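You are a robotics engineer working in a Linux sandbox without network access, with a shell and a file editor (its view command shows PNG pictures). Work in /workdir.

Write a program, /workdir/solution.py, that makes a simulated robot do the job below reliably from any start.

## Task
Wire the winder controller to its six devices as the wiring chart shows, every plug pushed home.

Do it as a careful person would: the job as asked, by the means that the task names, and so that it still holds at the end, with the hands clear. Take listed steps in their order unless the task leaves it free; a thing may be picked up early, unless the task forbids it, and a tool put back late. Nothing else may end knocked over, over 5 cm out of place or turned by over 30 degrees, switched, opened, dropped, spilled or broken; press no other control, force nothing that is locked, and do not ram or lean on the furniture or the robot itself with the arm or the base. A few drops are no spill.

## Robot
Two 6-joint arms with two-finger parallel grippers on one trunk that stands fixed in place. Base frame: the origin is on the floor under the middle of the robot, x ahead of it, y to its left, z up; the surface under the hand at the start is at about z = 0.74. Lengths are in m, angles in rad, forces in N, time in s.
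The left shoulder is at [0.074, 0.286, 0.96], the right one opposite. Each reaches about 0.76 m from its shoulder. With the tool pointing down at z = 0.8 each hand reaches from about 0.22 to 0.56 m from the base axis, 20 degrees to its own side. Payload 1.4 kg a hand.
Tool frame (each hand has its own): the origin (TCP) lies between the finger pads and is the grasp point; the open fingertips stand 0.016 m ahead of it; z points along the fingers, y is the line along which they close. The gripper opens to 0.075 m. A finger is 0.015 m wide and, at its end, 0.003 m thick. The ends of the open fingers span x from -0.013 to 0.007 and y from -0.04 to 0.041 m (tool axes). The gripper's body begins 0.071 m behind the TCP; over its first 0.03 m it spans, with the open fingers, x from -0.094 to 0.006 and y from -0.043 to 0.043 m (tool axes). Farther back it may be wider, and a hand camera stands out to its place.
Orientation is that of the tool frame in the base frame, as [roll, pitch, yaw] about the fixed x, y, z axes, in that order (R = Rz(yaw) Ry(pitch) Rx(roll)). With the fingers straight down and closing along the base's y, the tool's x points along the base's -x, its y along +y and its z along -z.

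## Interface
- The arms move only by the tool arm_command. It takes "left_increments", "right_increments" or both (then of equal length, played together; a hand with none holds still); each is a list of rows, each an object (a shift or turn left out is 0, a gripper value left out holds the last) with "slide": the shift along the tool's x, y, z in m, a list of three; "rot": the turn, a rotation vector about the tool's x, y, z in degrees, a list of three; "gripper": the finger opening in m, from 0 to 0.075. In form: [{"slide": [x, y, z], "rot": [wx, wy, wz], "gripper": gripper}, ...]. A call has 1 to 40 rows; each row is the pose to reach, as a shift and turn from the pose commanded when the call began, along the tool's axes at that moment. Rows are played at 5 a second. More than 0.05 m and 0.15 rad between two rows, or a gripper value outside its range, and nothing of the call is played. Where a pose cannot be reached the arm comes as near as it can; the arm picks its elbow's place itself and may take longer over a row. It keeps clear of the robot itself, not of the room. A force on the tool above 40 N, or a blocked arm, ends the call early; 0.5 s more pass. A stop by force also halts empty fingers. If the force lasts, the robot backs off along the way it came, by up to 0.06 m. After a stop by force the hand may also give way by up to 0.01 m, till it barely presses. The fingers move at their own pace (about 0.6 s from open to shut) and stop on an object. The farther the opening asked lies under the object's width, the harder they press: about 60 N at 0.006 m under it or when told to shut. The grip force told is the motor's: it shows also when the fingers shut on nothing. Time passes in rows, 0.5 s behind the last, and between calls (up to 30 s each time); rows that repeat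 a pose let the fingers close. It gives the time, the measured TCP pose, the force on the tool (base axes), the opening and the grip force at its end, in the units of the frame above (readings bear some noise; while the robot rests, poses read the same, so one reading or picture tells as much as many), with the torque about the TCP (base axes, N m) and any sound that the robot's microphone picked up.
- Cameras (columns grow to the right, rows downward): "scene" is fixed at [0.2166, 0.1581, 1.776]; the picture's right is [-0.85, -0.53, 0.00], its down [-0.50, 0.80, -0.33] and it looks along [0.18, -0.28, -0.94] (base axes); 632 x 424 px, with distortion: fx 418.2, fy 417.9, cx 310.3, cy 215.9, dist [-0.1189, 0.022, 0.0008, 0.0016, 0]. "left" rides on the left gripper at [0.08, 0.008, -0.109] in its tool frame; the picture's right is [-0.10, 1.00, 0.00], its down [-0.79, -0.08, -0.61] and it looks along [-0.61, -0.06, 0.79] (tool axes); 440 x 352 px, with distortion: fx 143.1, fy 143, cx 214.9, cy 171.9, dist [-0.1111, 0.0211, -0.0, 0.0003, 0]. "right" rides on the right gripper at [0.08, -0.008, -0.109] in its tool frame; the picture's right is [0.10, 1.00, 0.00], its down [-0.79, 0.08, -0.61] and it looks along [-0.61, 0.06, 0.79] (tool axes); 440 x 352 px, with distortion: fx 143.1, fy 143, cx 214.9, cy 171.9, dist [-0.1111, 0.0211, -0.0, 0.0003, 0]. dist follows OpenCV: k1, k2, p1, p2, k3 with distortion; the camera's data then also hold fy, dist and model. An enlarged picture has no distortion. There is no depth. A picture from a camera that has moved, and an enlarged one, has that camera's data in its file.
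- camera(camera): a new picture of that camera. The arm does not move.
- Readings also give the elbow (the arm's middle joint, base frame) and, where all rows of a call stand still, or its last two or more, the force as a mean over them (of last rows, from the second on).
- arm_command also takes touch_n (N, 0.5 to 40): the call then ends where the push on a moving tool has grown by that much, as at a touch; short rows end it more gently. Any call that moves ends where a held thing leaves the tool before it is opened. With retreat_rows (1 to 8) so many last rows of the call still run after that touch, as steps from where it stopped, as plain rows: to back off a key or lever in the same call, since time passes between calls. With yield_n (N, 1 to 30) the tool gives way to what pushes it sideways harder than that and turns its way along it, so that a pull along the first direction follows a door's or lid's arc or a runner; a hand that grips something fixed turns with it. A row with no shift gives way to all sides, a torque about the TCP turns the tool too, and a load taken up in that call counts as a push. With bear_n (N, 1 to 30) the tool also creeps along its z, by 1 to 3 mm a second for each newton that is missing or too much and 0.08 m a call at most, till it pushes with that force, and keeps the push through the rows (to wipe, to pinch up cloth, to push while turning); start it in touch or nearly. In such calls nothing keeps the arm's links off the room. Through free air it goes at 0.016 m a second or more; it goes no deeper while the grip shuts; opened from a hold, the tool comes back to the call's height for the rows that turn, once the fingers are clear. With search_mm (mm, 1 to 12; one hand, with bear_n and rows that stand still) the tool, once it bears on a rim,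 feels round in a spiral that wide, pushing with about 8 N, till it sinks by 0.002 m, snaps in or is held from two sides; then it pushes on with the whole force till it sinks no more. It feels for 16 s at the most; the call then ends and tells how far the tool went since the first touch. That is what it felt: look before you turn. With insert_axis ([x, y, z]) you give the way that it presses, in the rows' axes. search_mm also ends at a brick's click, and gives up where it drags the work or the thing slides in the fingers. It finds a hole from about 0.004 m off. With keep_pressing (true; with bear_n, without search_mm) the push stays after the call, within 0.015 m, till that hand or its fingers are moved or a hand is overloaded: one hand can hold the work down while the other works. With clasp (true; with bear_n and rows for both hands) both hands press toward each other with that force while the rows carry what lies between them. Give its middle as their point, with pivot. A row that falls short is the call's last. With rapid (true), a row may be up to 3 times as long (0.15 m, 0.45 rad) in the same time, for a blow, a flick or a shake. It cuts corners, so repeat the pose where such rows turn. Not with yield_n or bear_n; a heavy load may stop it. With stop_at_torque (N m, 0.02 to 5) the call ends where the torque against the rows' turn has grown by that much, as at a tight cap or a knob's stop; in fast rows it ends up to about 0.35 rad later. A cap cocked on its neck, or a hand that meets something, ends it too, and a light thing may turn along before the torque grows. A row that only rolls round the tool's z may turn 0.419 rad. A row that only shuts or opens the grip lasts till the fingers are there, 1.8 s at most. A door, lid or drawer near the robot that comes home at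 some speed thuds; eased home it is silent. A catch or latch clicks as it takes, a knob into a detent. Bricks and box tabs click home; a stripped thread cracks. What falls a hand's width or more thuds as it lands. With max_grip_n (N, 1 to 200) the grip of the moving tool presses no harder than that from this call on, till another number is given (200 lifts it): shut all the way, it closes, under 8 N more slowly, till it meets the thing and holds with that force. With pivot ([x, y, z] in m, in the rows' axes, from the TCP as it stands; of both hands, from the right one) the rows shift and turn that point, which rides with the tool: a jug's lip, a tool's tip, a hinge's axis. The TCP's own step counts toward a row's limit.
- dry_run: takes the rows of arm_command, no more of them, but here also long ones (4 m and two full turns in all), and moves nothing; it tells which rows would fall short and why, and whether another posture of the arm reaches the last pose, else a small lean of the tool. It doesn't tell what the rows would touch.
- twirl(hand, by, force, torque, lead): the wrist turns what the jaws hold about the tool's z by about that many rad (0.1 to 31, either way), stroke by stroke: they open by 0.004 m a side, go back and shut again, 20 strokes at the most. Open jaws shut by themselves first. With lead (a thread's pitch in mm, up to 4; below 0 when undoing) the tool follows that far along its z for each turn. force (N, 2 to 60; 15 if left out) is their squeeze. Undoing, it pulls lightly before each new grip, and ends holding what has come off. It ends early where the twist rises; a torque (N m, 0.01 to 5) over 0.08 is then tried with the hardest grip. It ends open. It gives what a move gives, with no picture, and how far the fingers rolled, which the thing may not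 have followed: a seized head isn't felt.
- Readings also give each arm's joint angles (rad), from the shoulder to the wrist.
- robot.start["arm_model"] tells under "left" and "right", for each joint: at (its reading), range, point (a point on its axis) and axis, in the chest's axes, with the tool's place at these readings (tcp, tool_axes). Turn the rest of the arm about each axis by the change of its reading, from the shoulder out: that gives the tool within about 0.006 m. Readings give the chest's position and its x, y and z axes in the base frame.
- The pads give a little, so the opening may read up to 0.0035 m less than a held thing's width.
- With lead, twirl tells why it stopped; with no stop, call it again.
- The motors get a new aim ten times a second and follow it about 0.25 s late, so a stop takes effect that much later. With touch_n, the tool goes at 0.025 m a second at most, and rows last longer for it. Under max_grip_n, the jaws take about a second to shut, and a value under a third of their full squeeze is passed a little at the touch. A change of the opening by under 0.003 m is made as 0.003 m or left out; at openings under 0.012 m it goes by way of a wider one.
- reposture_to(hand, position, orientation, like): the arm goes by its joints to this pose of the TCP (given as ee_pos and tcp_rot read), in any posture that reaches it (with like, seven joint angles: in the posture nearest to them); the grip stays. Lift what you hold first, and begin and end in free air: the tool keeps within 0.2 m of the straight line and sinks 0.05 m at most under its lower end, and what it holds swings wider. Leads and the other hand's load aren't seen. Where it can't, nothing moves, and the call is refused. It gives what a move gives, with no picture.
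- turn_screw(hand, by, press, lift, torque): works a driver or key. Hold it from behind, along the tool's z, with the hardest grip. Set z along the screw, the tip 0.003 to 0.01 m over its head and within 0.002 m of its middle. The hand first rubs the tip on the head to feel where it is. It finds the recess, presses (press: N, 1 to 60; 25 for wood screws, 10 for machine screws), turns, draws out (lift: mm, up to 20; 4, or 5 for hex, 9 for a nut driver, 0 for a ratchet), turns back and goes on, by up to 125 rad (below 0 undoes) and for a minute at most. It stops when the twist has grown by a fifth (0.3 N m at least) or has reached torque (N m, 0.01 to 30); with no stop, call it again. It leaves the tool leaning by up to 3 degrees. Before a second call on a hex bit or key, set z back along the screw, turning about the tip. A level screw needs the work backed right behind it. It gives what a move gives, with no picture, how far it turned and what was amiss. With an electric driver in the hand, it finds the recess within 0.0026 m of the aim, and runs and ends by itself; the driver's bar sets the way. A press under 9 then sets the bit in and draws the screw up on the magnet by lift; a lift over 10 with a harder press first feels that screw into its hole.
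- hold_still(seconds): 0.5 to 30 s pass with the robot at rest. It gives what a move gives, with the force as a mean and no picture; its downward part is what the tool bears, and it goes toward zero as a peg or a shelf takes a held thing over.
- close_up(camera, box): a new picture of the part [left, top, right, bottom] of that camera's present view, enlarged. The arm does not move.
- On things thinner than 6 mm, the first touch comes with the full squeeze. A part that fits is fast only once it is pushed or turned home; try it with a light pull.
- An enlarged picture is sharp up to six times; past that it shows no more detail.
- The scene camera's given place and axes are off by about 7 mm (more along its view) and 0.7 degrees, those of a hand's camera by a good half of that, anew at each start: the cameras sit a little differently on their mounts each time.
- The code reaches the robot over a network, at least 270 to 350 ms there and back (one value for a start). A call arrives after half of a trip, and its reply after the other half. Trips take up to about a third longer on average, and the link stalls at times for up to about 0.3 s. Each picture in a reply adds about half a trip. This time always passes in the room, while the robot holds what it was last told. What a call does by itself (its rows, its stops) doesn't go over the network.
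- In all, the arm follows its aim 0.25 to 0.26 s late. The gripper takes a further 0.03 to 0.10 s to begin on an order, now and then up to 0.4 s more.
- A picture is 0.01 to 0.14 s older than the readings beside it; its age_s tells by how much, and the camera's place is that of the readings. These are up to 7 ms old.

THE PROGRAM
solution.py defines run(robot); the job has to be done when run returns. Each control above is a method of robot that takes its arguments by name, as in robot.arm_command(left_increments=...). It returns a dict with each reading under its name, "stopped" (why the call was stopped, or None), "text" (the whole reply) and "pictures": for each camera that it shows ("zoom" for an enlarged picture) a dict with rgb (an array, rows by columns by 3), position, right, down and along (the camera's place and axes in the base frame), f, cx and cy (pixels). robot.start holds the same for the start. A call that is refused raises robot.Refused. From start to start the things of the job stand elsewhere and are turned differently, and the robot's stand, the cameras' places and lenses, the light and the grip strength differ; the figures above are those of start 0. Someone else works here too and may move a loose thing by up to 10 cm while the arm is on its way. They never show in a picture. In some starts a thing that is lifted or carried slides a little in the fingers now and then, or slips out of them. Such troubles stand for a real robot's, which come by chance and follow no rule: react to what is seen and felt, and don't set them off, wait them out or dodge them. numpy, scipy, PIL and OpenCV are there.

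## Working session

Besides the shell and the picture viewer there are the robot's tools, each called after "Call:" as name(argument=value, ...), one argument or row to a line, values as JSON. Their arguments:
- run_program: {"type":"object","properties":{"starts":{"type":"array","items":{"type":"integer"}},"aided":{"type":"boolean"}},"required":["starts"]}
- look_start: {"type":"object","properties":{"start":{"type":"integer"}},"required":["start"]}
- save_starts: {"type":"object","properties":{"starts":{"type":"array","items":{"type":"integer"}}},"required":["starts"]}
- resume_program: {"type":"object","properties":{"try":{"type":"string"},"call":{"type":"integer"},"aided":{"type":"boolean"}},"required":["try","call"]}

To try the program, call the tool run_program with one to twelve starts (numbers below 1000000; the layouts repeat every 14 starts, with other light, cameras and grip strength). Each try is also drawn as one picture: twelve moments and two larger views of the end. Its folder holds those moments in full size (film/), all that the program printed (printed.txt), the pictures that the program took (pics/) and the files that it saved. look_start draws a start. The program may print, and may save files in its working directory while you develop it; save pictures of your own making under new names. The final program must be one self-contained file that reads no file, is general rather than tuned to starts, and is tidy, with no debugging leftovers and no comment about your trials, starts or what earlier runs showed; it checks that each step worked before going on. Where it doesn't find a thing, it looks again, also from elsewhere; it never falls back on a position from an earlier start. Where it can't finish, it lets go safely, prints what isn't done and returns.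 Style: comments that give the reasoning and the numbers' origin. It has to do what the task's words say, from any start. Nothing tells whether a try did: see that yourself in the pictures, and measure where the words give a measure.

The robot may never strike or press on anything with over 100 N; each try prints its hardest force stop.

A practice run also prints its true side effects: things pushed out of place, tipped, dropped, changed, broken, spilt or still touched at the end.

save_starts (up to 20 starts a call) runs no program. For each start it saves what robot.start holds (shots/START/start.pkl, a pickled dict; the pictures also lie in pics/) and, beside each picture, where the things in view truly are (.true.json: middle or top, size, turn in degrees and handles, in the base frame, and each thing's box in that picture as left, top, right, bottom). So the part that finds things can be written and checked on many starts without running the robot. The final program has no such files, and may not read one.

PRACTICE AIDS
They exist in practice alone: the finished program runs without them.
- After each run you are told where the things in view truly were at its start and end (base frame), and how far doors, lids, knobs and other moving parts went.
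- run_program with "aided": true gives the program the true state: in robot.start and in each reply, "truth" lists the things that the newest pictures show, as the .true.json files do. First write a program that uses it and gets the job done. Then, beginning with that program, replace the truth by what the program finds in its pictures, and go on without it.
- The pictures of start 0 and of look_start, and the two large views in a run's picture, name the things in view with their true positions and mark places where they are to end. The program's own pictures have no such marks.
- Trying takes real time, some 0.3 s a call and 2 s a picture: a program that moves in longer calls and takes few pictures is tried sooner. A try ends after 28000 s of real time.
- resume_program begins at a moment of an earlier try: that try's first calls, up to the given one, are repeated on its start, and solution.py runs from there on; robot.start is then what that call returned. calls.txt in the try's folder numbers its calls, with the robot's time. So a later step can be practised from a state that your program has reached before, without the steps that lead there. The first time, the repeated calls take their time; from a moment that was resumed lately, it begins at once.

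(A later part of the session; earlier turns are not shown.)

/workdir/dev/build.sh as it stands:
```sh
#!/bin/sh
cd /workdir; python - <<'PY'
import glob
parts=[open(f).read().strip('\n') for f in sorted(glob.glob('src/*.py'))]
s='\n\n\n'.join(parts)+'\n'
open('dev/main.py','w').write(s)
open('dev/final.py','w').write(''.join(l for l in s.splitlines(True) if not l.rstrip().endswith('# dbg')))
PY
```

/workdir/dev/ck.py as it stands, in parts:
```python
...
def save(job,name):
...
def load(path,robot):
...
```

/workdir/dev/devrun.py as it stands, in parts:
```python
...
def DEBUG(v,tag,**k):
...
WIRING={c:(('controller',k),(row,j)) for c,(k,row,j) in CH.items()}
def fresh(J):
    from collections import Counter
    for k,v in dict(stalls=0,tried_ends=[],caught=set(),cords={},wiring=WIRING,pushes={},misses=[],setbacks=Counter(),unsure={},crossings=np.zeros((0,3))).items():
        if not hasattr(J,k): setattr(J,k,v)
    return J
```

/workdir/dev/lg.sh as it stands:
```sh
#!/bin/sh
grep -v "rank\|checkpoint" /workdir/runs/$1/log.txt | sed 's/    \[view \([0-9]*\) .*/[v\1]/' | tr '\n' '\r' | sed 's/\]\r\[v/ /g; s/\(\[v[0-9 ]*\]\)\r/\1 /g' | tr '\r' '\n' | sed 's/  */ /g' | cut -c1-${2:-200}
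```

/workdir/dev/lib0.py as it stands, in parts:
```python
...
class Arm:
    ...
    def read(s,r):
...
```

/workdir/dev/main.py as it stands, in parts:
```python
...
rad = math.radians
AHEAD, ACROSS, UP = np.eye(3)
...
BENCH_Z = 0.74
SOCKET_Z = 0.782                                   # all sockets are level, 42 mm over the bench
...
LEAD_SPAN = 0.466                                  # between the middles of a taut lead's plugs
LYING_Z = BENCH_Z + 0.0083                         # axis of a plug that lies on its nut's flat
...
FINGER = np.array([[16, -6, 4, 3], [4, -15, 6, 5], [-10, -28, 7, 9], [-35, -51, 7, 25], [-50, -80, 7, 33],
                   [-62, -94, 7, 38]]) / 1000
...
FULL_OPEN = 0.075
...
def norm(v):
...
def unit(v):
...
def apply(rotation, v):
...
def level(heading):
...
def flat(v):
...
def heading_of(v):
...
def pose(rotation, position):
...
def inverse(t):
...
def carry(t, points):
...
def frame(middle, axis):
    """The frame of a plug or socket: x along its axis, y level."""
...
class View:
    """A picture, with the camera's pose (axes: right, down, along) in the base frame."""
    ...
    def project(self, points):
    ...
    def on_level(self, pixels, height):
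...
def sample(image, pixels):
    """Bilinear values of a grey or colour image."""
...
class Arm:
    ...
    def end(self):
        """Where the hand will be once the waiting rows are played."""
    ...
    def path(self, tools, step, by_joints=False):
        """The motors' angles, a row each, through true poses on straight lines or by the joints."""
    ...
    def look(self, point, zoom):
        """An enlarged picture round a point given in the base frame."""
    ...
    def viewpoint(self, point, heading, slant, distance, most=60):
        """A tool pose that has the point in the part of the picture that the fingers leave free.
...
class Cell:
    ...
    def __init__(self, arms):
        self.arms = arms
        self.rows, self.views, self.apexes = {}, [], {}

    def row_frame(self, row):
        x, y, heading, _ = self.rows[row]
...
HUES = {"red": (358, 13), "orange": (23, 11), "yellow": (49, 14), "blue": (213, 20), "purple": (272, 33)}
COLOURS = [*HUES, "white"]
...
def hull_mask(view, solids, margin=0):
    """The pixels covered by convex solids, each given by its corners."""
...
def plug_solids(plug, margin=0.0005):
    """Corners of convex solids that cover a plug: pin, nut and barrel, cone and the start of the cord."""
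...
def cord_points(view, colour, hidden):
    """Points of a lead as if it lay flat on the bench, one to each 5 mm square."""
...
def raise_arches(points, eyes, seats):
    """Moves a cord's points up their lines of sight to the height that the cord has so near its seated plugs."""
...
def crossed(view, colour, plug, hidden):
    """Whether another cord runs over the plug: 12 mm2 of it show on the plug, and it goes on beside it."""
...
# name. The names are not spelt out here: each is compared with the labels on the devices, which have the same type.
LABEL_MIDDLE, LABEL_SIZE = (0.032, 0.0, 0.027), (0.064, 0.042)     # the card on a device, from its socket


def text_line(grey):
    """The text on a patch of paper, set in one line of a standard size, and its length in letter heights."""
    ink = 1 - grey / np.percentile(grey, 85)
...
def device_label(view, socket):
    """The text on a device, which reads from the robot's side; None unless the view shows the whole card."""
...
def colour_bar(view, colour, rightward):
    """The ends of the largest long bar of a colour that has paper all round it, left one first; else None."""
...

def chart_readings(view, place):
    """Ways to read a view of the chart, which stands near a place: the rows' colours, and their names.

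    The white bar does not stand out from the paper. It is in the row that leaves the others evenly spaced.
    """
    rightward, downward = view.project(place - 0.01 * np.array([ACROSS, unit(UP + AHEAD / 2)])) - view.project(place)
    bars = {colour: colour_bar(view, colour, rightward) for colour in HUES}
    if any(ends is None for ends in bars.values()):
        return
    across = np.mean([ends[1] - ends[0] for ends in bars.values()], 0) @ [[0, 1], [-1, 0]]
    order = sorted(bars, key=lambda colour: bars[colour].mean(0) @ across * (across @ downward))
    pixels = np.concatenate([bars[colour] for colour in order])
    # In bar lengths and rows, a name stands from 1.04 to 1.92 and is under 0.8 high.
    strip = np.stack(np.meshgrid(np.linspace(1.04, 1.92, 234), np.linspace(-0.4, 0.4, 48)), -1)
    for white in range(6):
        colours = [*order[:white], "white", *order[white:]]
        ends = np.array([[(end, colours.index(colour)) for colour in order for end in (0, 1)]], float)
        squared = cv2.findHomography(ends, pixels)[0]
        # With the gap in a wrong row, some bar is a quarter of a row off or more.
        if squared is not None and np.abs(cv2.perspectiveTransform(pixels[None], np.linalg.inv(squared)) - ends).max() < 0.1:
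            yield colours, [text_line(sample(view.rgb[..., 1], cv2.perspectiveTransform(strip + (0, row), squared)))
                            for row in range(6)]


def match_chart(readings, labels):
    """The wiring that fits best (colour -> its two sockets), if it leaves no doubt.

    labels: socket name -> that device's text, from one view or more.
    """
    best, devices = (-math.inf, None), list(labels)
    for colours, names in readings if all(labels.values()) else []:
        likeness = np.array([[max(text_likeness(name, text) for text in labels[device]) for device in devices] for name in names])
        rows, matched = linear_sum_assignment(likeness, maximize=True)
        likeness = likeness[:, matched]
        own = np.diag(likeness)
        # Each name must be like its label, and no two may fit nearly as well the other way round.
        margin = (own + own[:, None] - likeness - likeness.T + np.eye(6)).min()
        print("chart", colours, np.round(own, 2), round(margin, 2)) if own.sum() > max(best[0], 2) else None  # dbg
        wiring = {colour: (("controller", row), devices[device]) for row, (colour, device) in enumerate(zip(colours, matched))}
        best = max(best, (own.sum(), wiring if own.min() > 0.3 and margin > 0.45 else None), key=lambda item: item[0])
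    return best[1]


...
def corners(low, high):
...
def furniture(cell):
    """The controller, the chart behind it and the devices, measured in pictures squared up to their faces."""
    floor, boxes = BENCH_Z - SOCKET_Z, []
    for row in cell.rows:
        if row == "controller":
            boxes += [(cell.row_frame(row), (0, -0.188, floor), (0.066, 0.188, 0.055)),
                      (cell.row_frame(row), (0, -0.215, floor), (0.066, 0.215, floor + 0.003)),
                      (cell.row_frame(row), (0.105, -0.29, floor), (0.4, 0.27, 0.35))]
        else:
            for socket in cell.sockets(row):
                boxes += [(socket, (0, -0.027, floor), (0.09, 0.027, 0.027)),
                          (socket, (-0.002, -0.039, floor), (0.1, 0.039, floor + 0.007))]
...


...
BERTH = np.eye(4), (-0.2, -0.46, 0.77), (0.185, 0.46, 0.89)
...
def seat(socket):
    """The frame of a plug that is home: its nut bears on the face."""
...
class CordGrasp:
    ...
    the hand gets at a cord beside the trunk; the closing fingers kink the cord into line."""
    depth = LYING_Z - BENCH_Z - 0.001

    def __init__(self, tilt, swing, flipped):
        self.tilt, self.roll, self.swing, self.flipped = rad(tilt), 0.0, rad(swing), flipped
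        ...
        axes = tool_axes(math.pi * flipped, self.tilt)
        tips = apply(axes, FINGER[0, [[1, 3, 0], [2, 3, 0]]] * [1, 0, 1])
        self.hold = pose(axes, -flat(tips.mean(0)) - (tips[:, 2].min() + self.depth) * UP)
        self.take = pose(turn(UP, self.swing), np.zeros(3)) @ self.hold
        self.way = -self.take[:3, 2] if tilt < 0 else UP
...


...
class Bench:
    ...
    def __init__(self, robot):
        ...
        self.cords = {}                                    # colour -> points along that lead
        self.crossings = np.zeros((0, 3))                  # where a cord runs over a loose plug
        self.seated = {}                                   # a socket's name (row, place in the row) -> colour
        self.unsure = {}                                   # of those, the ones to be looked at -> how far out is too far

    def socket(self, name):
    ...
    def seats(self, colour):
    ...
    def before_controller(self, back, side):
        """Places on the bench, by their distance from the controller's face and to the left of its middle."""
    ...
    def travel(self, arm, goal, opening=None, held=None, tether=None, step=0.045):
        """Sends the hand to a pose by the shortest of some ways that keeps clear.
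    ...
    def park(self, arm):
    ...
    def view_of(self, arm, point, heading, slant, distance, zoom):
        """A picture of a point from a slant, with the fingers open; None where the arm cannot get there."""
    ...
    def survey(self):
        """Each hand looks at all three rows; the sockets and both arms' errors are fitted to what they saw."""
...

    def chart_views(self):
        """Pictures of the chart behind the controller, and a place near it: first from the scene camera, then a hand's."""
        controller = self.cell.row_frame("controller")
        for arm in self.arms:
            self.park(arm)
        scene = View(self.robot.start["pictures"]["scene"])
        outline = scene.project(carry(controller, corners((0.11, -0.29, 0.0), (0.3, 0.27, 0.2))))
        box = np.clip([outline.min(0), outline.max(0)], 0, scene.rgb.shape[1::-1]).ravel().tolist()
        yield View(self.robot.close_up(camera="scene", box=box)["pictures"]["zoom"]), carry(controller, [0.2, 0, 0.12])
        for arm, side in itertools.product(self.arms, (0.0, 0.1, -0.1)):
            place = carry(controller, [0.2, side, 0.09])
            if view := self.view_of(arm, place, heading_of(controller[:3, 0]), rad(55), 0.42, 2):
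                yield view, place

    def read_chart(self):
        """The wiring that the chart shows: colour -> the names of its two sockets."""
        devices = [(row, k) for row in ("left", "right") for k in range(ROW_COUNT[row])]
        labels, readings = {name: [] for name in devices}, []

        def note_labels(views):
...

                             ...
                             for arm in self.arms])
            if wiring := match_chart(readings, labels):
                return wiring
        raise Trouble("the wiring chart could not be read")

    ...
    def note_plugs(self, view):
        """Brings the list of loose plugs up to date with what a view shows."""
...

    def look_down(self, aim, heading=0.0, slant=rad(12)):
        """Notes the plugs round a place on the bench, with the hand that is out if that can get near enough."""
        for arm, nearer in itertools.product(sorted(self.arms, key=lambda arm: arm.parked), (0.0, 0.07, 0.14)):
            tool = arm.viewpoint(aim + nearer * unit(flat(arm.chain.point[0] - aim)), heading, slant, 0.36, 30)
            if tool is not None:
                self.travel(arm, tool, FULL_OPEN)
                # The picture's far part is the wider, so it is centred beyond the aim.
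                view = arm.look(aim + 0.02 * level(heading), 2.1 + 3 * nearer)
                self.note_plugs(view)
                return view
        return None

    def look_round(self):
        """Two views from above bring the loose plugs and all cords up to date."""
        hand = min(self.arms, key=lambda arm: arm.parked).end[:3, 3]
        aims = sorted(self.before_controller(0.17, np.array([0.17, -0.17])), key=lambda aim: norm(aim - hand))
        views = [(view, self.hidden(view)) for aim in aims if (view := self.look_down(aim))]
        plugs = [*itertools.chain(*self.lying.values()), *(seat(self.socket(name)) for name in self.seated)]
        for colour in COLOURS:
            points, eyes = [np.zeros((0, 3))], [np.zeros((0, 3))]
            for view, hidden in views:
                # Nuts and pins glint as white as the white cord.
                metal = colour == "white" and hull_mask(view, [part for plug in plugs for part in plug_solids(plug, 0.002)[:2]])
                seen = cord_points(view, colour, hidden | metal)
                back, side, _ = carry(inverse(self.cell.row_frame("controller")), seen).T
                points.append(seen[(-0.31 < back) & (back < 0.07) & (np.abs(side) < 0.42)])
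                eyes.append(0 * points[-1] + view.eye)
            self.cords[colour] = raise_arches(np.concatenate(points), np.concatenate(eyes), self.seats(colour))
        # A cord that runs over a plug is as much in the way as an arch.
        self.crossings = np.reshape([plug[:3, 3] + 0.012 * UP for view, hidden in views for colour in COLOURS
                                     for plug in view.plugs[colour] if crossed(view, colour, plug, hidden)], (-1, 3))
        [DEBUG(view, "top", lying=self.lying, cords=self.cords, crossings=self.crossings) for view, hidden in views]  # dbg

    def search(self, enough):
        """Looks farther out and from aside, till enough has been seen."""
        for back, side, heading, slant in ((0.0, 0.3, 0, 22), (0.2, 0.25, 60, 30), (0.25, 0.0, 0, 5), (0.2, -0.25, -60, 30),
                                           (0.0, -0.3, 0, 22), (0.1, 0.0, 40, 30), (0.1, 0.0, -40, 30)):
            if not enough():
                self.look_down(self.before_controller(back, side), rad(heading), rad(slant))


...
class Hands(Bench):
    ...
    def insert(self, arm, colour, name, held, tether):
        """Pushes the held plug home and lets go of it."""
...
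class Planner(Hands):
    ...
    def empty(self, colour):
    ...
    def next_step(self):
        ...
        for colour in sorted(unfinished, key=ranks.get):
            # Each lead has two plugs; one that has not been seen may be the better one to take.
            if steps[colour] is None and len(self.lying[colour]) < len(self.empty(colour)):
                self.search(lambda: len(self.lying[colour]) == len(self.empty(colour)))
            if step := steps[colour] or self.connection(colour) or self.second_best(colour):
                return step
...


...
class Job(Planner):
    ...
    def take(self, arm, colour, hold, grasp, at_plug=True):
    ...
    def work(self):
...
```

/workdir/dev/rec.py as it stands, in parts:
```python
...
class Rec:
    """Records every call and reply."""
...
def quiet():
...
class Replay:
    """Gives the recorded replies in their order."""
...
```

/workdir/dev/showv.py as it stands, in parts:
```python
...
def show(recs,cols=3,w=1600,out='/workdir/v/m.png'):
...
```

```bash
cd /workdir; python - <<'EOF'
def sub(f,a,b,n=1):
    s=open(f).read(); assert s.count(a)>=1,(f,a); assert n==0 or s.count(a)==n,(f,a,s.count(a)); open(f,'w').write(s.replace(a,b))
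f='src/50_space.py'
sub(f,'''    depth = LYING_Z - BENCH_Z - 0.001

    def __init__(self, tilt, swing''','''    depth = LYING_Z - BENCH_Z

    def __init__(self, tilt, swing''')
sub(f,'''        tips = apply(axes, FINGER[0, [[1, 3, 0], [2, 3, 0]]] * [1, 0, 1])
        self.hold = pose(axes, -flat(tips.mean(0)) - (tips[:, 2].min() + self.depth) * UP)
''','''        lowest = axes @ [FINGER[0, 1 if tilt < 0 else 2], 0, FINGER[0, 0]]
        self.hold = pose(axes, -lowest - self.depth * UP)
''')
sub(f,'''    floor, boxes = BENCH_Z - SOCKET_Z, []
''','''    floor, boxes = BENCH_Z - SOCKET_Z, []
    if cell.chart is not None:
        boxes.append((cell.chart, (-0.03, -0.18, BENCH_Z - CHART_FOOT_Z), (0.25, 0.245, 0.28)))
    elif "controller" in cell.rows:                # wherever it may stand
        boxes.append((cell.row_frame("controller"), (0.05, -0.4, floor), (0.4, 0.4, 0.35)))
''')
sub(f,'''floor + 0.003)),
                      (cell.row_frame(row), (0.105, -0.29, floor), (0.4, 0.27, 0.35))]''','''floor + 0.003))]''')
f='src/35_cell.py'
sub(f,"self.rows, self.views, self.apexes = {}, [], {}\n","self.rows, self.views, self.apexes = {}, [], {}\n        self.chart = None                          # its frame, once it has been read\n")
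f='src/47_chart.py'
sub(f,'''the card on a device, from its socket
''','''the card on a device, from its socket
# The chart leans back behind the controller, up to 0.15 m to either side. Its bars end at its middle.
CHART_MIDDLE = 0.15, 0.0, 0.15                     # from the controller's sockets
CHART_FOOT_Z = BENCH_Z + 0.109                     # the height of its lowest row
''')
sub(f,'''def chart_readings(view, place):
    """Ways to read a view of the chart, which stands near a place: the rows' colours, and their names.

    The white bar does not stand out from the paper. It is in the row that leaves the others evenly spaced.
    """
    rightward, downward = view.project(place - 0.01 * np.array([ACROSS, unit(UP + AHEAD / 2)])) - view.project(place)
    bars = {colour: colour_bar(view, colour, rightward) for colour in HUES}
    if any(ends is None for ends in bars.values()):
        return
''','''def chart_bars(view, place):
    """The bars that a view shows of the chart, which stands near a place: colour -> its ends."""
    rightward = view.project(place - 0.01 * ACROSS) - view.project(place)
    return {colour: ends for colour in HUES if (ends := colour_bar(view, colour, rightward)) is not None}


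def chart_middle(view, place):
    """A better guess than this place, if the view shows any bar."""
    ends = [ends[1] for ends in chart_bars(view, place).values()]
    return view.on_level(np.mean(ends, 0), place[2]) if ends else place


def chart_readings(view, place):
    """Ways to read a view of the chart: the rows' colours, their names, and the frame of the lowest bar's end.

    The white bar does not stand out from the paper. It is in the row that leaves the others evenly spaced.
    """
    bars, downward = chart_bars(view, place), view.project(place - 0.01 * unit(UP + AHEAD / 2)) - view.project(place)
    if len(bars) < len(HUES):
        return
''')
sub(f,'''            yield colours, [text_line(sample(view.rgb[..., 1], cv2.perspectiveTransform(strip + (0, row), squared)))
                            for row in range(6)]
''','''            names = [text_line(sample(view.rgb[..., 1], cv2.perspectiveTransform(strip + (0, row), squared))) for row in range(6)]
            left, right = view.on_level(cv2.perspectiveTransform(np.array([[[0.0, 5], [1, 5]]]), squared)[0], CHART_FOOT_Z)
            yield colours, names, frame(right, unit(np.cross(left - right, UP)))
''')
sub(f,'''"""The wiring that fits best (colour -> its two sockets), if it leaves no doubt.''','''"""The wiring that fits best (colour -> its two sockets) and the chart's frame, if that leaves no doubt.''')
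sub(f,"for colours, names in readings if","for colours, names, chart in readings if")
sub(f,"(own.sum(), wiring if own.min()","(own.sum(), (wiring, chart) if own.min()")
f='src/60_bench.py'
s=open(f).read()
a=s.index("    def chart_views(self):"); b=s.index("    def read_chart(self):")
s=s[:a]+'''    def chart_views(self):
        """Pictures of the chart, and a place near it: first the scene camera's, then the hands'.
        Each camera looks wide at first, and then at where the bars were seen."""
        place = carry(self.cell.row_frame("controller"), CHART_MIDDLE)
        for arm in self.arms:
            self.park(arm)
        scene = View(self.robot.start["pictures"]["scene"])
        for half in np.array([(0.12, 0.38, 0.13), (0.1, 0.24, 0.13)]):
            outline = scene.project(place + corners(-half, half))
            box = np.clip([outline.min(0), outline.max(0)], 0, scene.rgb.shape[1::-1]).ravel().tolist()
            view = View(self.robot.close_up(camera="scene", box=box)["pictures"]["zoom"])
            place = chart_middle(view, place)
        yield view, place
        for arm, (slant, zoom) in itertools.product(self.arms, ((55, 1.5), (50, 1.9), (65, 1.9))):
            if view := self.view_of(arm, place, 0.0, rad(slant), 0.42, zoom):
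                place = chart_middle(view, place)
                yield view, place

'''+s[b:]
open(f,'w').write(s)
sub(f,'''            if wiring := match_chart(readings, labels):
                return wiring
''','''            if match := match_chart(readings, labels):
                wiring, self.cell.chart = match
                print("chart at", np.round(carry(inverse(self.cell.row_frame("controller")), self.cell.chart[:3, 3]), 3), round(math.degrees(heading_of(self.cell.chart[:3, 0]))))  # dbg
                return wiring
''')
s=open(f).read()
a=s.index("    def look_down(self"); 
s=s[:a]+'''    def look_down(self, aim, heading=0.0, slant=rad(12)):
        """Notes the plugs round a place on the bench, with the hand that is out if that can get near enough."""
        for arm, nearer in itertools.product(sorted(self.arms, key=lambda arm: arm.parked), (0.0, 0.07, 0.14)):
            tool = arm.viewpoint(aim + nearer * unit(flat(arm.chain.point[0] - aim)), heading, slant, 0.36, 30)
            # From over the trunk, that hides the bench's near edge.
            if tool is not None and (aim[0] > BERTH[2][0] + 0.08 or carry(tool, arm.mount[:3, 3])[0] > BERTH[2][0]):
                self.travel(arm, tool, FULL_OPEN)
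                # The picture's far part is the wider, so it is centred beyond the aim.
                view = arm.look(aim + 0.02 * level(heading), 2.1 + 3 * nearer)
                self.note_plugs(view)
                return self.top_views.append((view, self.hidden(view)))

    def note_cords(self):
        plugs = [*itertools.chain(*self.lying.values()), *(seat(self.socket(name)) for name in self.seated)]
        for colour in COLOURS:
            points, eyes = [np.zeros((0, 3))], [np.zeros((0, 3))]
            for view, hidden in self.top_views:
                # Nuts and pins glint as white as the white cord.
                metal = colour == "white" and hull_mask(view, [part for plug in plugs for part in plug_solids(plug, 0.002)[:2]])
                seen = cord_points(view, colour, hidden | metal)
                back, side, _ = carry(inverse(self.cell.row_frame("controller")), seen).T
                points.append(seen[(-0.32 < back) & (back < 0.07) & (np.abs(side) < 0.42)])
                eyes.append(0 * points[-1] + view.eye)
            self.cords[colour] = raise_arches(np.concatenate(points), np.concatenate(eyes), self.seats(colour))
        # A cord that runs over a plug is as much in the way as an arch.
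        self.crossings = np.reshape([plug[:3, 3] + 0.012 * UP for view, hidden in self.top_views for colour in COLOURS
                                     for plug in view.plugs[colour] if crossed(view, colour, plug, hidden)], (-1, 3))

    def look_round(self):
        """Two views from above bring the loose plugs and all cords up to date."""
        hand, self.top_views = min(self.arms, key=lambda arm: arm.parked).end[:3, 3], []
        for aim in sorted(self.before_controller(0.17, np.array([0.17, -0.17])), key=lambda aim: norm(aim - hand)):
            self.look_down(aim)
        self.note_cords()
        [DEBUG(view, "top", lying=self.lying, cords=self.cords, crossings=self.crossings) for view, hidden in self.top_views]  # dbg

    def search(self, colour):
        """Looks along the near edge, farther out and from aside, till a lead's loose plugs and most of its cord are seen."""
        for back, side, heading, slant in ((0.28, 0.13, 0, -5), (0.28, -0.13, 0, -5), (0.0, 0.3, 0, 22), (0.0, -0.3, 0, 22),
                                           (0.2, 0.25, 60, 30), (0.2, -0.25, -60, 30), (0.1, 0.0, 40, 30), (0.1, 0.0, -40, 30)):
            seen = len(np.unique(np.round(flat(self.cords[colour]) / 0.02), axis=0)) * 0.02
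            if len(self.lying[colour]) + len(self.seats(colour)) < 2 or seen < 0.7 * LEAD_SPAN:
                self.look_down(self.before_controller(back, side), rad(heading), rad(slant))
                self.note_cords()
                DEBUG(self.top_views[-1][0], "top", lying=self.lying, cords=self.cords, crossings=self.crossings)  # dbg


'''
open(f,'w').write(s)
sub(f,'''        self.crossings = np.zeros((0, 3))                  # where a cord runs over a loose plug
''','''        self.crossings = np.zeros((0, 3))                  # where a cord runs over a loose plug
        self.top_views = []                                # since anything was last moved, each with its hidden pixels
''')
f='src/80_job.py'
sub(f,'''            # Each lead has two plugs; one that has not been seen may be the better one to take.
            if steps[colour] is None and len(self.lying[colour]) < len(self.empty(colour)):
                self.search(lambda: len(self.lying[colour]) == len(self.empty(colour)))
''','''            if steps[colour] is None:              # a part of the lead that has not been seen may be the better to take
                self.search(colour)
''')
EOF
sh dev/build.sh; cat dev/ck.py; cd dev; cat > t80.py <<'EOF'
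from devrun import *
import main
R=rec.Replay('/workdir/runs/034_start121/calls.pkl',0)
J=fresh(ck.load('/workdir/runs/034_start121/s1.ck',R)); J.cell.chart=None
for cx,cy in ((0.465,-0.105),(0.476,-0.105),(0.524,-0.057),(0.57,-0.105),(0.49,-0.055)):
    J.cell.rows['controller'][:2]=cx,cy
    for back,side,heading,slant in ((0.17,0.17,0,12),(0.17,-0.17,0,12),(0.28,0.13,0,-5),(0.28,-0.13,0,-5)):
        aim=J.before_controller(back,side); out=[]
        for arm in J.arms:
            for nearer in (0,0.07,0.14):
                tool=arm.viewpoint(aim+nearer*unit(flat(arm.chain.point[0]-aim)),rad(heading),rad(slant),0.36,30)
                if tool is not None:
                    eye=carry(tool,arm.mount[:3,3])
                    if aim[0]>0.265 or eye[0]>0.185:
                        out.append((arm.side,nearer,np.round(eye,2).tolist(),round(math.degrees(math.acos(-tool[2,2]))),round(math.degrees(heading_of(-tool[:3,0]))))); break
        print(cx,back,side,np.round(aim[:2],2),out)
EOF
python t80.py
```

```text
import pickle,os,numpy as np
def save(job,name):
    r=job.robot; job.robot=None
    for a in job.arms: a.robot=None
    views=job.cell.views; job.cell.views=[]
    pickle.dump(job,open(name+'.ck','wb')); job.cell.views=views
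    job.robot=r
    for a in job.arms: a.robot=r
    print('checkpoint',name,'after call',getattr(r,'n',None))
def load(path,robot):
    job=pickle.load(open(path,'rb')); job.robot=robot
    for a in job.arms: a.robot=robot
    return job
0.465 0.17 0.17 [0.3  0.07] [('left', 0, [0.22, 0.07, 1.1], 10, 0), ('right', 0, [0.11, 0.07, 1.05], 20, 0)]
0.465 0.17 -0.17 [ 0.29 -0.27] [('left', 0.07, [0.1, -0.11, 1.05], 30, -30), ('right', 0, [0.22, -0.27, 1.1], 0, 0)]
0.465 0.28 0.13 [0.19 0.03] [('right', 0, [0.21, 0.01, 1.11], 25, -30)]
0.465 0.28 -0.13 [ 0.18 -0.23] []
0.476 0.17 0.17 [0.31 0.07] [('left', 0, [0.23, 0.07, 1.1], 10, 0), ('right', 0, [0.12, 0.07, 1.05], 20, 0)]
0.476 0.17 -0.17 [ 0.3  -0.27] [('left', 0.07, [0.11, -0.11, 1.05], 30, -30), ('right', 0, [0.23, -0.27, 1.1], 0, 0)]
0.476 0.28 0.13 [0.2  0.03] []
0.476 0.28 -0.13 [ 0.19 -0.23] [('left', 0.14, [0.19, -0.08, 1.11], 25, 30)]
0.524 0.17 0.17 [0.36 0.11] [('left', 0, [0.28, 0.11, 1.1], 10, 0), ('right', 0, [0.17, 0.07, 1.05], 20, 15)]
0.524 0.17 -0.17 [ 0.35 -0.23] [('left', 0.07, [0.13, -0.11, 1.05], 30, -15), ('right', 0, [0.28, -0.23, 1.1], 10, 0)]
0.524 0.28 0.13 [0.25 0.08] []
0.524 0.28 -0.13 [ 0.24 -0.18] [('right', 0, [0.21, -0.18, 1.11], 3, 0)]
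0.57 0.17 0.17 [0.4  0.07] [('left', 0, [0.27, 0.07, 1.08], 10, 0), ('right', 0, [0.21, 0.07, 1.05], 20, 0)]
0.57 0.17 -0.17 [ 0.4  -0.27] [('left', 0.14, [0.14, -0.1, 1.05], 30, -15), ('right', 0, [0.32, -0.27, 1.1], 10, 0)]
0.57 0.28 0.13 [0.29 0.03] [('left', 0, [0.2, 0.03, 1.1], 13, 0), ('right', 0.07, [0.16, -0.03, 1.1], 3, 0)]
0.57 0.28 -0.13 [ 0.29 -0.23] [('right', 0, [0.26, -0.23, 1.11], 3, 0)]
0.49 0.17 0.17 [0.32 0.12] [('left', 0, [0.25, 0.12, 1.1], 10, 0), ('right', 0, [0.14, 0.07, 1.05], 20, 15)]
0.49 0.17 -0.17 [ 0.32 -0.22] [('left', 0.07, [0.1, -0.11, 1.05], 30, -15), ('right', 0, [0.24, -0.22, 1.1], 0, 0)]
0.49 0.28 0.13 [0.21 0.08] []
0.49 0.28 -0.13 [ 0.21 -0.18] [('left', 0.14, [0.19, -0.03, 1.11], 17, 30)]
```

```bash
cd /workdir/dev; sed -i 's/((0.17,0.17,0,12),(0.17,-0.17,0,12),(0.28,0.13,0,-5),(0.28,-0.13,0,-5))/((0.24,0.15,90,20),(0.24,-0.15,-90,20),(0.22,0.2,75,22),(0.22,-0.2,-75,22))/' t80.py; python t80.py
```

```text
0.465 0.24 0.15 [0.23 0.05] [('left', 0, [0.2, -0.01, 1.1], 2, 60), ('right', 0, [0.23, -0.08, 1.09], 8, 90)]
0.465 0.24 -0.15 [ 0.22 -0.25] [('left', 0, [0.22, -0.07, 1.06], 28, -90), ('right', 0, [0.22, -0.13, 1.09], 0, -90)]
0.465 0.22 0.2 [0.25 0.1 ] [('left', 0, [0.23, 0.02, 1.1], 0, 75), ('right', 0, [0.21, -0.03, 1.08], 10, 75)]
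0.465 0.22 -0.2 [ 0.24 -0.3 ] [('right', 0, [0.21, -0.17, 1.08], 10, -75)]
0.476 0.24 0.15 [0.24 0.05] [('left', 0, [0.21, -0.01, 1.1], 2, 60), ('right', 0, [0.24, -0.08, 1.09], 8, 90)]
0.476 0.24 -0.15 [ 0.23 -0.25] [('left', 0, [0.23, -0.02, 1.02], 28, -90), ('right', 0, [0.23, -0.13, 1.09], 0, -90)]
0.476 0.22 0.2 [0.26 0.1 ] [('left', 0, [0.24, 0.02, 1.1], 0, 75), ('right', 0, [0.22, -0.03, 1.08], 10, 75)]
0.476 0.22 -0.2 [ 0.25 -0.3 ] [('left', 0, [0.19, -0.07, 1.02], 30, -75), ('right', 0, [0.22, -0.17, 1.08], 10, -75)]
0.524 0.24 0.15 [0.29 0.1 ] [('left', 0, [0.27, 0.03, 1.1], 2, 75), ('right', 0, [0.29, -0.03, 1.09], 18, 90)]
0.524 0.24 -0.15 [ 0.28 -0.2 ] [('left', 0, [0.28, -0.02, 1.06], 18, -90), ('right', 0, [0.28, -0.14, 1.1], 2, -90)]
0.524 0.22 0.2 [0.31 0.15] [('left', 0, [0.27, 0.01, 1.08], 2, 75), ('right', 0, [0.26, -0.04, 1.05], 20, 75)]
0.524 0.22 -0.2 [ 0.3  -0.25] [('left', 0, [0.24, -0.02, 1.02], 30, -75), ('right', 0, [0.27, -0.12, 1.08], 10, -75)]
0.57 0.24 0.15 [0.33 0.05] [('left', 0, [0.32, -0.01, 1.1], 2, 75), ('right', 0, [0.33, -0.08, 1.09], 18, 90)]
0.57 0.24 -0.15 [ 0.33 -0.25] [('left', 0, [0.33, -0.02, 1.02], 28, -90), ('right', 0, [0.33, -0.13, 1.09], 8, -90)]
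0.57 0.22 0.2 [0.35 0.1 ] [('left', 0, [0.32, -0.03, 1.08], 2, 75), ('right', 0, [0.32, -0.03, 1.08], 20, 75)]
0.57 0.22 -0.2 [ 0.35 -0.3 ] [('left', 0, [0.29, -0.07, 1.02], 30, -75), ('right', 0, [0.31, -0.17, 1.08], 10, -75)]
0.49 0.24 0.15 [0.25 0.1 ] [('left', 0, [0.24, 0.04, 1.1], 2, 75), ('right', 0, [0.25, -0.03, 1.09], 18, 90)]
0.49 0.24 -0.15 [ 0.25 -0.2 ] [('left', 0, [0.25, -0.02, 1.06], 18, -90), ('right', 0, [0.25, -0.14, 1.1], 2, -90)]
0.49 0.22 0.2 [0.27 0.15] [('left', 0, [0.24, 0.02, 1.08], 2, 75), ('right', 0, [0.24, 0.02, 1.08], 20, 75)]
0.49 0.22 -0.2 [ 0.27 -0.25] [('left', 0, [0.22, -0.07, 1.05], 30, -75), ('right', 0, [0.23, -0.12, 1.08], 10, -75)]
```

```bash
cd /workdir; python - <<'EOF'
def sub(f,a,b,n=1):
    s=open(f).read(); assert s.count(a)>=1,(f,a); assert n==0 or s.count(a)==n,(f,a,s.count(a)); open(f,'w').write(s.replace(a,b))
f='src/60_bench.py'
sub(f,'''            # From over the trunk, that hides the bench's near edge.
            if tool is not None and (aim[0] > BERTH[2][0] + 0.08 or carry(tool, arm.mount[:3, 3])[0] > BERTH[2][0]):
''','''            if tool is not None:
''')
sub(f,'''                return self.top_views.append((view, self.hidden(view)))
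''','''                self.top_views.append((view, self.hidden(view)))
                return
''')
sub(f,'''((0.28, 0.13, 0, -5), (0.28, -0.13, 0, -5), (0.0, 0.3, 0, 22), (0.0, -0.3, 0, 22),
                                           (0.2, 0.25, 60, 30), (0.2, -0.25, -60, 30), (0.1, 0.0, 40, 30), (0.1, 0.0, -40, 30)):''','''((0.24, 0.15, 90, 20), (0.24, -0.15, -90, 20), (0.0, 0.3, 0, 22), (0.0, -0.3, 0, 22),
                                           (0.25, 0.0, 0, 5), (0.1, 0.0, 40, 30), (0.1, 0.0, -40, 30)):''')
sub('dev/devrun.py',"crossings=np.zeros((0,3))).items():\n        if not hasattr(J,k): setattr(J,k,v)\n","crossings=np.zeros((0,3)),top_views=[]).items():\n        if not hasattr(J,k): setattr(J,k,v)\n    if not hasattr(J.cell,'chart'): J.cell.chart=None\n")
sub('dev/ck.py',"views=job.cell.views; job.cell.views=[]\n","views=job.cell.views; job.cell.views=[]; job.top_views=[]\n")
EOF
sh dev/build.sh; grep -n "checkpoint" runs/034_start121/log.txt | tail -6;  grep -n "checkpoint" runs/034_start104/log.txt | tail -6; tail -22 runs/034_start121/log.txt | head -8
cat > solution.py <<'EOF'
import sys
sys.path.insert(0,'/workdir/dev')
from devrun import *
def run(robot):
    robot=rec.Rec(robot); rec.quiet()
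    J=fresh(ck.load('/workdir/runs/034_start121/s12.ck',robot)); robot.n=0
    J.work(); ck.save(J,'end')
EOF
```

```text
213:checkpoint s12 after call 208
219:checkpoint s13 after call 216
224:checkpoint s14 after call 224
229:checkpoint s15 after call 232
234:checkpoint s16 after call 240
236:checkpoint end after call 241
332:checkpoint s17 after call 322
338:checkpoint s18 after call 326
343:checkpoint s19 after call 330
348:checkpoint s20 after call 334
353:checkpoint s21 after call 338
355:checkpoint end after call 339
    red rank 10.0 outlook 26.0 None
    red rank 20.0 outlook 26.0 None
Trouble: no lead can be taken as it lies
checkpoint s13 after call 216
    [view 55 top]
    [view 56 top]
    red rank 20.0 outlook 26.0 None
Trouble: no lead can be taken as it lies
```

```bash
cd /workdir/dev; time python t56.py 034_start121/s12 034_start104/s17 032_start119/s11 2>&1 | tail -20
```

```text
034_start121 s12 208 ['purple', 'purple', 'yellow', 'yellow', 'blue', 'blue', 'orange', 'orange', 'white', 'white'] {'purple': 0, 'yellow': 0, 'blue': 0, 'orange': 0, 'white': 0}
    red rank 10.0 outlook 26.0 None
  -> ('Relaying', 'red', 'right', np.float64(10.4), array([-28.,   0., -35.]), False, array([ 0.1908, -0.2121]), np.float64(0.336))
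034_start104 s17 322 ['blue', 'blue', 'white', 'white', 'orange', 'orange', 'yellow', 'yellow', 'purple', 'purple'] {'blue': 0, 'white': 0, 'orange': 0, 'purple': 0, 'yellow': 0}
    red rank 1.6 outlook 3.4 6.5 right ('right', 2) [ 0.195 -0.36 ]
  -> ('Connection', 'red', 'right', np.float64(6.5), array([35., -8.,  0.]), False, array([ 0.1945, -0.3602]), None)
032_start119 s11 216 ['blue', 'blue', 'orange', 'orange', 'yellow', 'yellow', 'purple', 'purple', 'white'] {'blue': 0, 'orange': 0, 'yellow': 0, 'purple': 0, 'white': 1}
    red rank 2.9 outlook 1.6 11.6 right ('right', 2) [ 0.218 -0.356]
    white rank -10.0 outlook 0.0 0.7 right ('controller', 3) [0.242 0.005]
  -> ('Connection', 'white', 'right', np.float64(0.7), array([35.,  0.,  0.]), False, array([0.2421, 0.0046]), None)
real	0m5.365s
user	0m5.089s
sys	0m0.332s
```

Call:
resume_program(
  try="runs/034_start121",
  call=208,
)

```text
start 121: the program ran to its end; ended at 858 s after 99 calls; force stops 0; side effects: none; picture: runs/036_start121/film.png
truly, at the start (base frame, m): orange lead middle [0.242, -0.023, 0.743]; orange plug middle [0.217, 0.21, 0.748], turned 6.0 degrees; orange plug middle [0.266, -0.255, 0.748], turned -174.0 degrees; purple lead middle [0.42, -0.168, 0.744]; purple plug middle [0.384, 0.058, 0.748], turned -5.0 degrees; purple plug middle [0.464, -0.393, 0.748], turned -178.0 degrees; yellow lead middle [0.287, -0.176, 0.743]; yellow plug middle [0.269, 0.057, 0.748], turned 4.0 degrees; yellow plug middle [0.304, -0.41, 0.748], turned -176.0 degrees; red lead middle [0.177, -0.106, 0.743]; red plug middle [0.176, 0.128, 0.748], turned 0.0 degrees; red plug middle [0.177, -0.34, 0.748], turned -180.0 degrees; blue lead middle [0.443, -0.011, 0.743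]; blue plug middle [0.478, 0.22, 0.748], turned -8.0 degrees; blue plug middle [0.401, -0.241, 0.748], turned 170.0 degrees; white lead middle [0.373, -0.084, 0.743]
truly, at the end (base frame, m): orange lead middle [0.277, 0.039, 0.76]; orange plug middle [0.235, 0.224, 0.782], turned 0.0 degrees; orange plug middle [0.454, -0.01, 0.782], turned -90.0 degrees; purple lead middle [0.313, 0.025, 0.759]; purple plug middle [0.325, 0.224, 0.782], turned 0.0 degrees; purple plug middle [0.454, -0.07, 0.782], turned -90.0 degrees; yellow lead middle [0.384, 0.063, 0.766]; yellow plug middle [0.454, 0.05, 0.782], turned -90.0 degrees; yellow plug middle [0.415, 0.224, 0.782], turned 0.0 degrees; red lead middle [0.296, -0.287, 0.765]; red plug middle [0.235, -0.424, 0.782], turned 0.0 degrees; red plug middle [0.454, -0.25, 0.782], turned 91.0 degrees; blue lead middle [0.311, -0.242, 0.758]; blue plug middle [0.454, -0.19, 0.782], turned -90.0 degrees; blue plug middle [0.325, -0.424, 0.782], turned -179.0 degrees; white lead middle [0.358, -0.235, 0.76]
```

```bash
cd /workdir; sh dev/lg.sh 036_start121 200
```

```text
[v0 1 2] seen {}
Relaying red right cost 8.9 [-28. 0. 35.] True [ 0.1897 -0.1753] False 0.31 landing [0.3472 0.0766] [0. 1.] t 581.6
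 down [-4.7 0.3 0.3] short -2.5 width 2.8 
 hoist [ 0.264 -0.139 1.22 ] [-5. -2. -5.] [ 1.6 -2. -3.8] 0.0028 
 hoist [0.356 0.14 1.1 ] [ 1. -4. -9.] [-2.8 -5. -2.8] 0.0028 
[v4 5] seen {}
Connection red right cost 7.5 [35. 0. 0.] False ('right', 2) [0.327 0.087] 86 spot [0.3018 0.0371 0.7483] None t 618.8
 plug [323.9 88. 748.7] moved [-3.5 0.5 1.4]
 down [-2.1 -1.6 -0.5] short -1.9 width 15.0 
 hoist [0.32 0.07 1.376] [-1. 6. -9.] [-1.8 -3.9 -6.6] 0.015 
 hoist [0.319 0.061 1.256] [-1. 2. -7.] [-2. 0.1 -3.2] 0.015 
 in hand [1.6 0.1 0.2] [ 0. -1. 0.3] 0.78 0.015
 socket [0. 1.6 0.4] 0.93 depth -12.5
 before: tip [-6.5 -0.3 -2.6] rot [-0.2 0.5 0.3] F [-2.3 0.4 0.5] 
 drive 24: tip [11. 0.5 1. ] rot [ 0.3 0.4 -0.8] F [ 0.2 -0.9 -1.3] snap 
[v8 9] seen {'red': [([0.29, -0.002, 0.75], 119)]}
Connection red right cost 12.0 [35. 0. 0.] False ('controller', 5) [ 0.237 -0.43 ] -91 spot [0.273 0.1573 0.7483] ('right', 2) t 658.9
 down [ 0.6 1.3 -0.8] short -0.1 width 15.0 
 pull 16: tip [-39.2 1.1 -15.9] rot [-0.8 12.7 4.4] F [-2.5 1.9 -0.1] pop 
 hoist [ 0.304 -0.39 1.376] [ 2. 3. -3.] [-0.2 -0.1 -5. ] 0.0149 
 hoist [0.284 0.18 1.256] [ 2. 2. -10.] [-2.3 -5.5 -6.3] 0.0148 
 in hand [-0.5 0.6 0.6] [ 0. -0.6 0. ] 0.84 0.0148
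 socket [ 0. -0.8 0.8] 0.98 depth -3.4
 before: tip [-3.4 -1. -0.9] rot [-0.3 0.3 -0.2] F [-2.2 -0. -0.1] 
 drive 24: tip [11.7 -0.2 0.6] rot [0.1 0.6 0. ] F [-0.5 -0.2 -2.5] snap 
[v12 13] seen {'red': [([0.268, 0.082, 0.748], 108)]}
Connection red right cost 12.0 [40. 0. 0.] False ('right', 2) [ 0.458 -0.254] -1 spot [ 0.3015 -0.0029 0.7483] ('controller', 5) t 707.8
 down [ 0. 0.7 -5.1] short -2.9 width 14.9 
 pull 16: tip [ 6. 1.9 -2.7] rot [-0.1 -0.1 0.1] F [ 7.9 -0.8 -0.7] 
 pull 19: tip [-55.3 -3.4 -36.3] rot [-1.7 11.6 0.6] F [2. 1.1 0.2] pop 
 hoist [ 0.312 -0.235 1.376] [ 1. 2. -7.] [-1.1 1.2 -5.9] 0.0146 
 hoist [0.32 0.02 1.256] [-0. 0. -9.] [-1.5 -3.8 -5.9] 0.0146 
 in hand [-1. 0.7 0.8] [-0. -4.6 0.3] 0.77 0.0148
 socket [0. 1.8 0.2] 0.96 depth -16.8
 before: tip [-3.4 0.6 0.1] rot [0.6 0.2 0.2] F [-1.6 2.5 -0.5] 
 drive 24: tip [ 1.5 -2.7 -3.9] rot [-0.9 3.1 0.1] F [-6.2 0.3 3.7] 
 pull 2: tip [-7.1 -0.5 -3.6] rot [-0.2 1.6 0.2] F [-3.1 5.2 -1.7] 
 in hand [ 0.1 0.1 -0.1] [-0. 0.1 -0.2] 0.81 0.0146
 socket [ 0. -0.4 0.2] 0.94 depth -8.6
 before: tip [-2.9 -0. 0.7] rot [ 0. -0. -0.2] F [-0.9 1.9 -0.8] 
 drive 24: tip [13.1 -0.2 0.8] rot [ 0.1 0. -0.3] F [-3.7 -5.3 4. ] snap 
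[v17 18] seen {'red': [([0.268, -0.074, 0.747], 11)]}
Relaying red left cost 13.8 [22. 0. 12.] True [ 0.2677 -0.0738] True 0.0 landing [ 0.3006 -0.1029] [0. 1.] t 770.7
 plug [261.4 -77. 747.8] moved [-6.3 -3.2 1.2]
 down [ 2.7 -1.4 -0.1] short -4.8 width 14.5 
[v20 21] seen {'red': [([0.297, -0.097, 0.749], 137)]}
Connection red right cost 2.5 [35. 0. 0.] False ('controller', 5) [ 0.297 -0.097] 137 spot None None t 800.8
 plug [292.8 -90.3 752. ] moved [-4.5 6.7 2.6]
 down [-0.3 -0.8 -1.1] short -1.1 width 14.6 
 in hand [-2.1 0.1 0.9] [-0. -0.7 0. ] 0.85 0.0146
 socket [ 0. -0.8 0.6] 0.98 depth -9.8
 before: tip [-3. 0.7 -1. ] rot [0.4 0.4 0.1] F [-3.3 1.4 0.5] 
 drive 24: tip [12. -1. 0.7] rot [-0. 0.3 0.3] F [1.2 0.8 2.2] snap 
[v24] inspect {('controller', 4): [-0.4], ('controller', 3): [-0.4], ('controller', 5): [-1.0]}
[v25] inspect {('controller', 2): [-0.7], ('controller', 0): [-0.6], ('controller', 1): [-0.6]}
[v26] inspect {('left', 1): [0.0], ('left', 2): [0.5], ('left', 0): [0.4]}
[v27] inspect {('right', 1): [0.3], ('right', 0): [0.7], ('right', 2): [-0.1]}
All twelve plugs are home.
```

```bash
cd /workdir; cat > solution.py <<'EOF'
import sys
sys.path.insert(0,'/workdir/dev')
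from devrun import *
def run(robot):
    robot=rec.Rec(robot); rec.quiet()
    J=Job(robot); J.survey()
    devices=[(row,k) for row in ("left","right") for k in range(3)]
    labels={n:[] for n in devices}
    for view,name in itertools.product(J.cell.views,devices):
        if norm(view.eye-J.socket(name)[:3,3])<0.4 and (text:=device_label(view,J.socket(name))): labels[name].append(text)
    C=J.cell.row_frame('controller')
    for view,place in J.chart_views():
        DEBUG(view,'chart'); m=match_chart(list(chart_readings(view,place)),labels)
        print('place',carry(inverse(C),place),m and (m[0]==WIRING,carry(inverse(C),m[1][:3,3]),round(math.degrees(heading_of(m[1][:3,0])))))
EOF
```

```text
(no output)
```

Call:
run_program(
  starts=[103,111],
)

```text
start 103: the program ran to its end; ended at 58 s after 31 calls; force stops 0; side effects: none; picture: runs/037_start103/film.png
truly, at the start (base frame, m): orange lead middle [0.28, 0.02, 0.743]; orange plug middle [0.269, 0.254, 0.748], turned 3.0 degrees; orange plug middle [0.291, -0.214, 0.748], turned -177.0 degrees; purple lead middle [0.453, -0.11, 0.743]; purple plug middle [0.428, 0.121, 0.748], turned 3.0 degrees; purple plug middle [0.498, -0.338, 0.748], turned -173.0 degrees; yellow lead middle [0.339, -0.013, 0.743]; yellow plug middle [0.336, 0.221, 0.748], turned 1.0 degrees; yellow plug middle [0.342, -0.246, 0.748], turned -179.0 degrees; red lead middle [0.239, -0.089, 0.743]; red plug middle [0.245, 0.145, 0.748], turned -2.0 degrees; red plug middle [0.232, -0.323, 0.748], turned 178.0 degrees; blue lead middle [0.482, -0.027, 0.744]; blue plug middle [0.503, 0.206, 0.748], turned -4.0 degrees; blue plug middle [0.442, -0.257, 0.749], turned 169.0 degrees; white lead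 middle [0.396, -0.006, 0.743]
truly, at the end (base frame, m): orange lead middle [0.28, 0.02, 0.743]; orange plug middle [0.269, 0.254, 0.748], turned 3.0 degrees; orange plug middle [0.291, -0.214, 0.748], turned -177.0 degrees; purple lead middle [0.453, -0.11, 0.743]; purple plug middle [0.428, 0.121, 0.748], turned 3.0 degrees; purple plug middle [0.498, -0.338, 0.748], turned -173.0 degrees; yellow lead middle [0.339, -0.013, 0.743]; yellow plug middle [0.336, 0.221, 0.748], turned 1.0 degrees; yellow plug middle [0.342, -0.246, 0.748], turned -179.0 degrees; red lead middle [0.239, -0.089, 0.743]; red plug middle [0.245, 0.145, 0.748], turned -2.0 degrees; red plug middle [0.232, -0.323, 0.748], turned 178.0 degrees; blue lead middle [0.482, -0.027, 0.744]; blue plug middle [0.503, 0.206, 0.748], turned -4.0 degrees; blue plug middle [0.442, -0.257, 0.749], turned 169.0 degrees; white lead middle [0.396, -0.006, 0.743]

start 111: the program crashed; ended at 63 s after 32 calls; force stops 0; side effects: none; picture: runs/037_start111/film.png
truly, at the start (base frame, m): orange lead middle [0.264, -0.052, 0.743]; orange plug middle [0.252, 0.182, 0.748], turned 3.0 degrees; orange plug middle [0.276, -0.285, 0.748], turned -177.0 degrees; purple lead middle [0.467, -0.056, 0.743]; purple plug middle [0.48, 0.178, 0.748], turned -6.0 degrees; purple plug middle [0.428, -0.283, 0.749], turned 155.0 degrees; yellow lead middle [0.287, -0.124, 0.743]; yellow plug middle [0.274, 0.109, 0.748], turned 3.0 degrees; yellow plug middle [0.3, -0.358, 0.748], turned -177.0 degrees; red lead middle [0.207, -0.097, 0.743]; red plug middle [0.186, 0.136, 0.748], turned 5.0 degrees; red plug middle [0.228, -0.33, 0.748], turned -175.0 degrees; blue lead middle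 [0.447, -0.175, 0.743]; blue plug middle [0.422, 0.058, 0.748], turned 6.0 degrees; blue plug middle [0.468, -0.407, 0.748], turned -176.0 degrees; white lead middle [0.374, -0.139, 0.743]
truly, at the end (base frame, m): orange lead middle [0.264, -0.052, 0.743]; orange plug middle [0.252, 0.182, 0.748], turned 3.0 degrees; orange plug middle [0.276, -0.285, 0.748], turned -177.0 degrees; purple lead middle [0.467, -0.056, 0.743]; purple plug middle [0.48, 0.178, 0.748], turned -6.0 degrees; purple plug middle [0.428, -0.283, 0.749], turned 155.0 degrees; yellow lead middle [0.287, -0.124, 0.743]; yellow plug middle [0.274, 0.109, 0.748], turned 3.0 degrees; yellow plug middle [0.3, -0.358, 0.748], turned -177.0 degrees; red lead middle [0.207, -0.097, 0.743]; red plug middle [0.186, 0.136, 0.748], turned 5.0 degrees; red plug middle [0.228, -0.33, 0.748], turned -175.0 degrees; blue lead middle [0.447, -0.175, 0.743]; blue plug middle [0.422, 0.058, 0.748], turned 6.0 degrees; blue plug middle [0.468, -0.407, 0.748], turned -176.0 degrees; white lead middle [0.374, -0.139, 0.743]
Traceback (most recent call last):
  File "solution.py", line 12, in run
    for view,place in J.chart_views():
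                      ~~~~~~~~~~~~~^^
  File "/workdir/dev/main.py", line 1453, in chart_views
    if view := self.view_of(arm, place, 0.0, rad(slant), 0.42, zoom):
               ~~~~~~~~~~~~^^^^^^^^^^^^^^^^^^^^^^^^^^^^^^^^^^^^^^^^^
  File "/workdir/dev/main.py", line 1392, in view_of
    self.travel(arm, tool, FULL_OPEN)
    ~~~~~~~~~~~^^^^^^^^^^^^^^^^^^^^^^
  File "/workdir/dev/main.py", line 1360, in travel
    raise Trouble(f"no clear way for the {arm.side} hand")
main.Trouble: no clear way for the right hand
```

```bash
cd /workdir; cp dev/full.py solution.py; cat runs/037_start103/log.txt runs/037_start111/log.txt; python - <<'EOF'
import sys; sys.path.insert(0,'/workdir/dev')
import showv,rec
V=rec.load('/workdir/runs/037_start103/views.pkl')+rec.load('/workdir/runs/037_start111/views.pkl')
showv.show(V,5,1900)
EOF
```

```text
survey: misfit 0.57 {'controller': [0.524, -0.058, -0.004, -0.005], 'right': [0.376, -0.399, -1.579, -0.005], 'left': [0.381, 0.284, 1.581, -0.002]}
    [view 0 chart]
chart ['yellow', 'orange', 'purple', 'white', 'blue', 'red'] [0.83 0.91 0.76 0.83 0.87 0.79] 1.0
place [0.1658 0.0989 0.15  ] (True, array([0.1152, 0.0816, 0.067 ]), 13)
    [view 1 chart]
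place [0.575 0.072 0.15 ] None
survey: misfit 0.60 {'controller': [0.48, -0.097, 0.001, -0.009], 'right': [0.335, -0.438, -1.575, -0.0], 'left': [0.333, 0.244, 1.576, 0.001]}
    [view 0 chart]
chart ['yellow', 'orange', 'purple', 'white', 'blue', 'red'] [0.68 0.9  0.65 0.52 0.8  0.73] 1.0
place [ 0.2308 -0.1067  0.15  ] (True, array([ 0.178, -0.118,  0.067]), 12)
    [view 1 chart]
place [ 0.4762 -0.306   0.15  ] None
```

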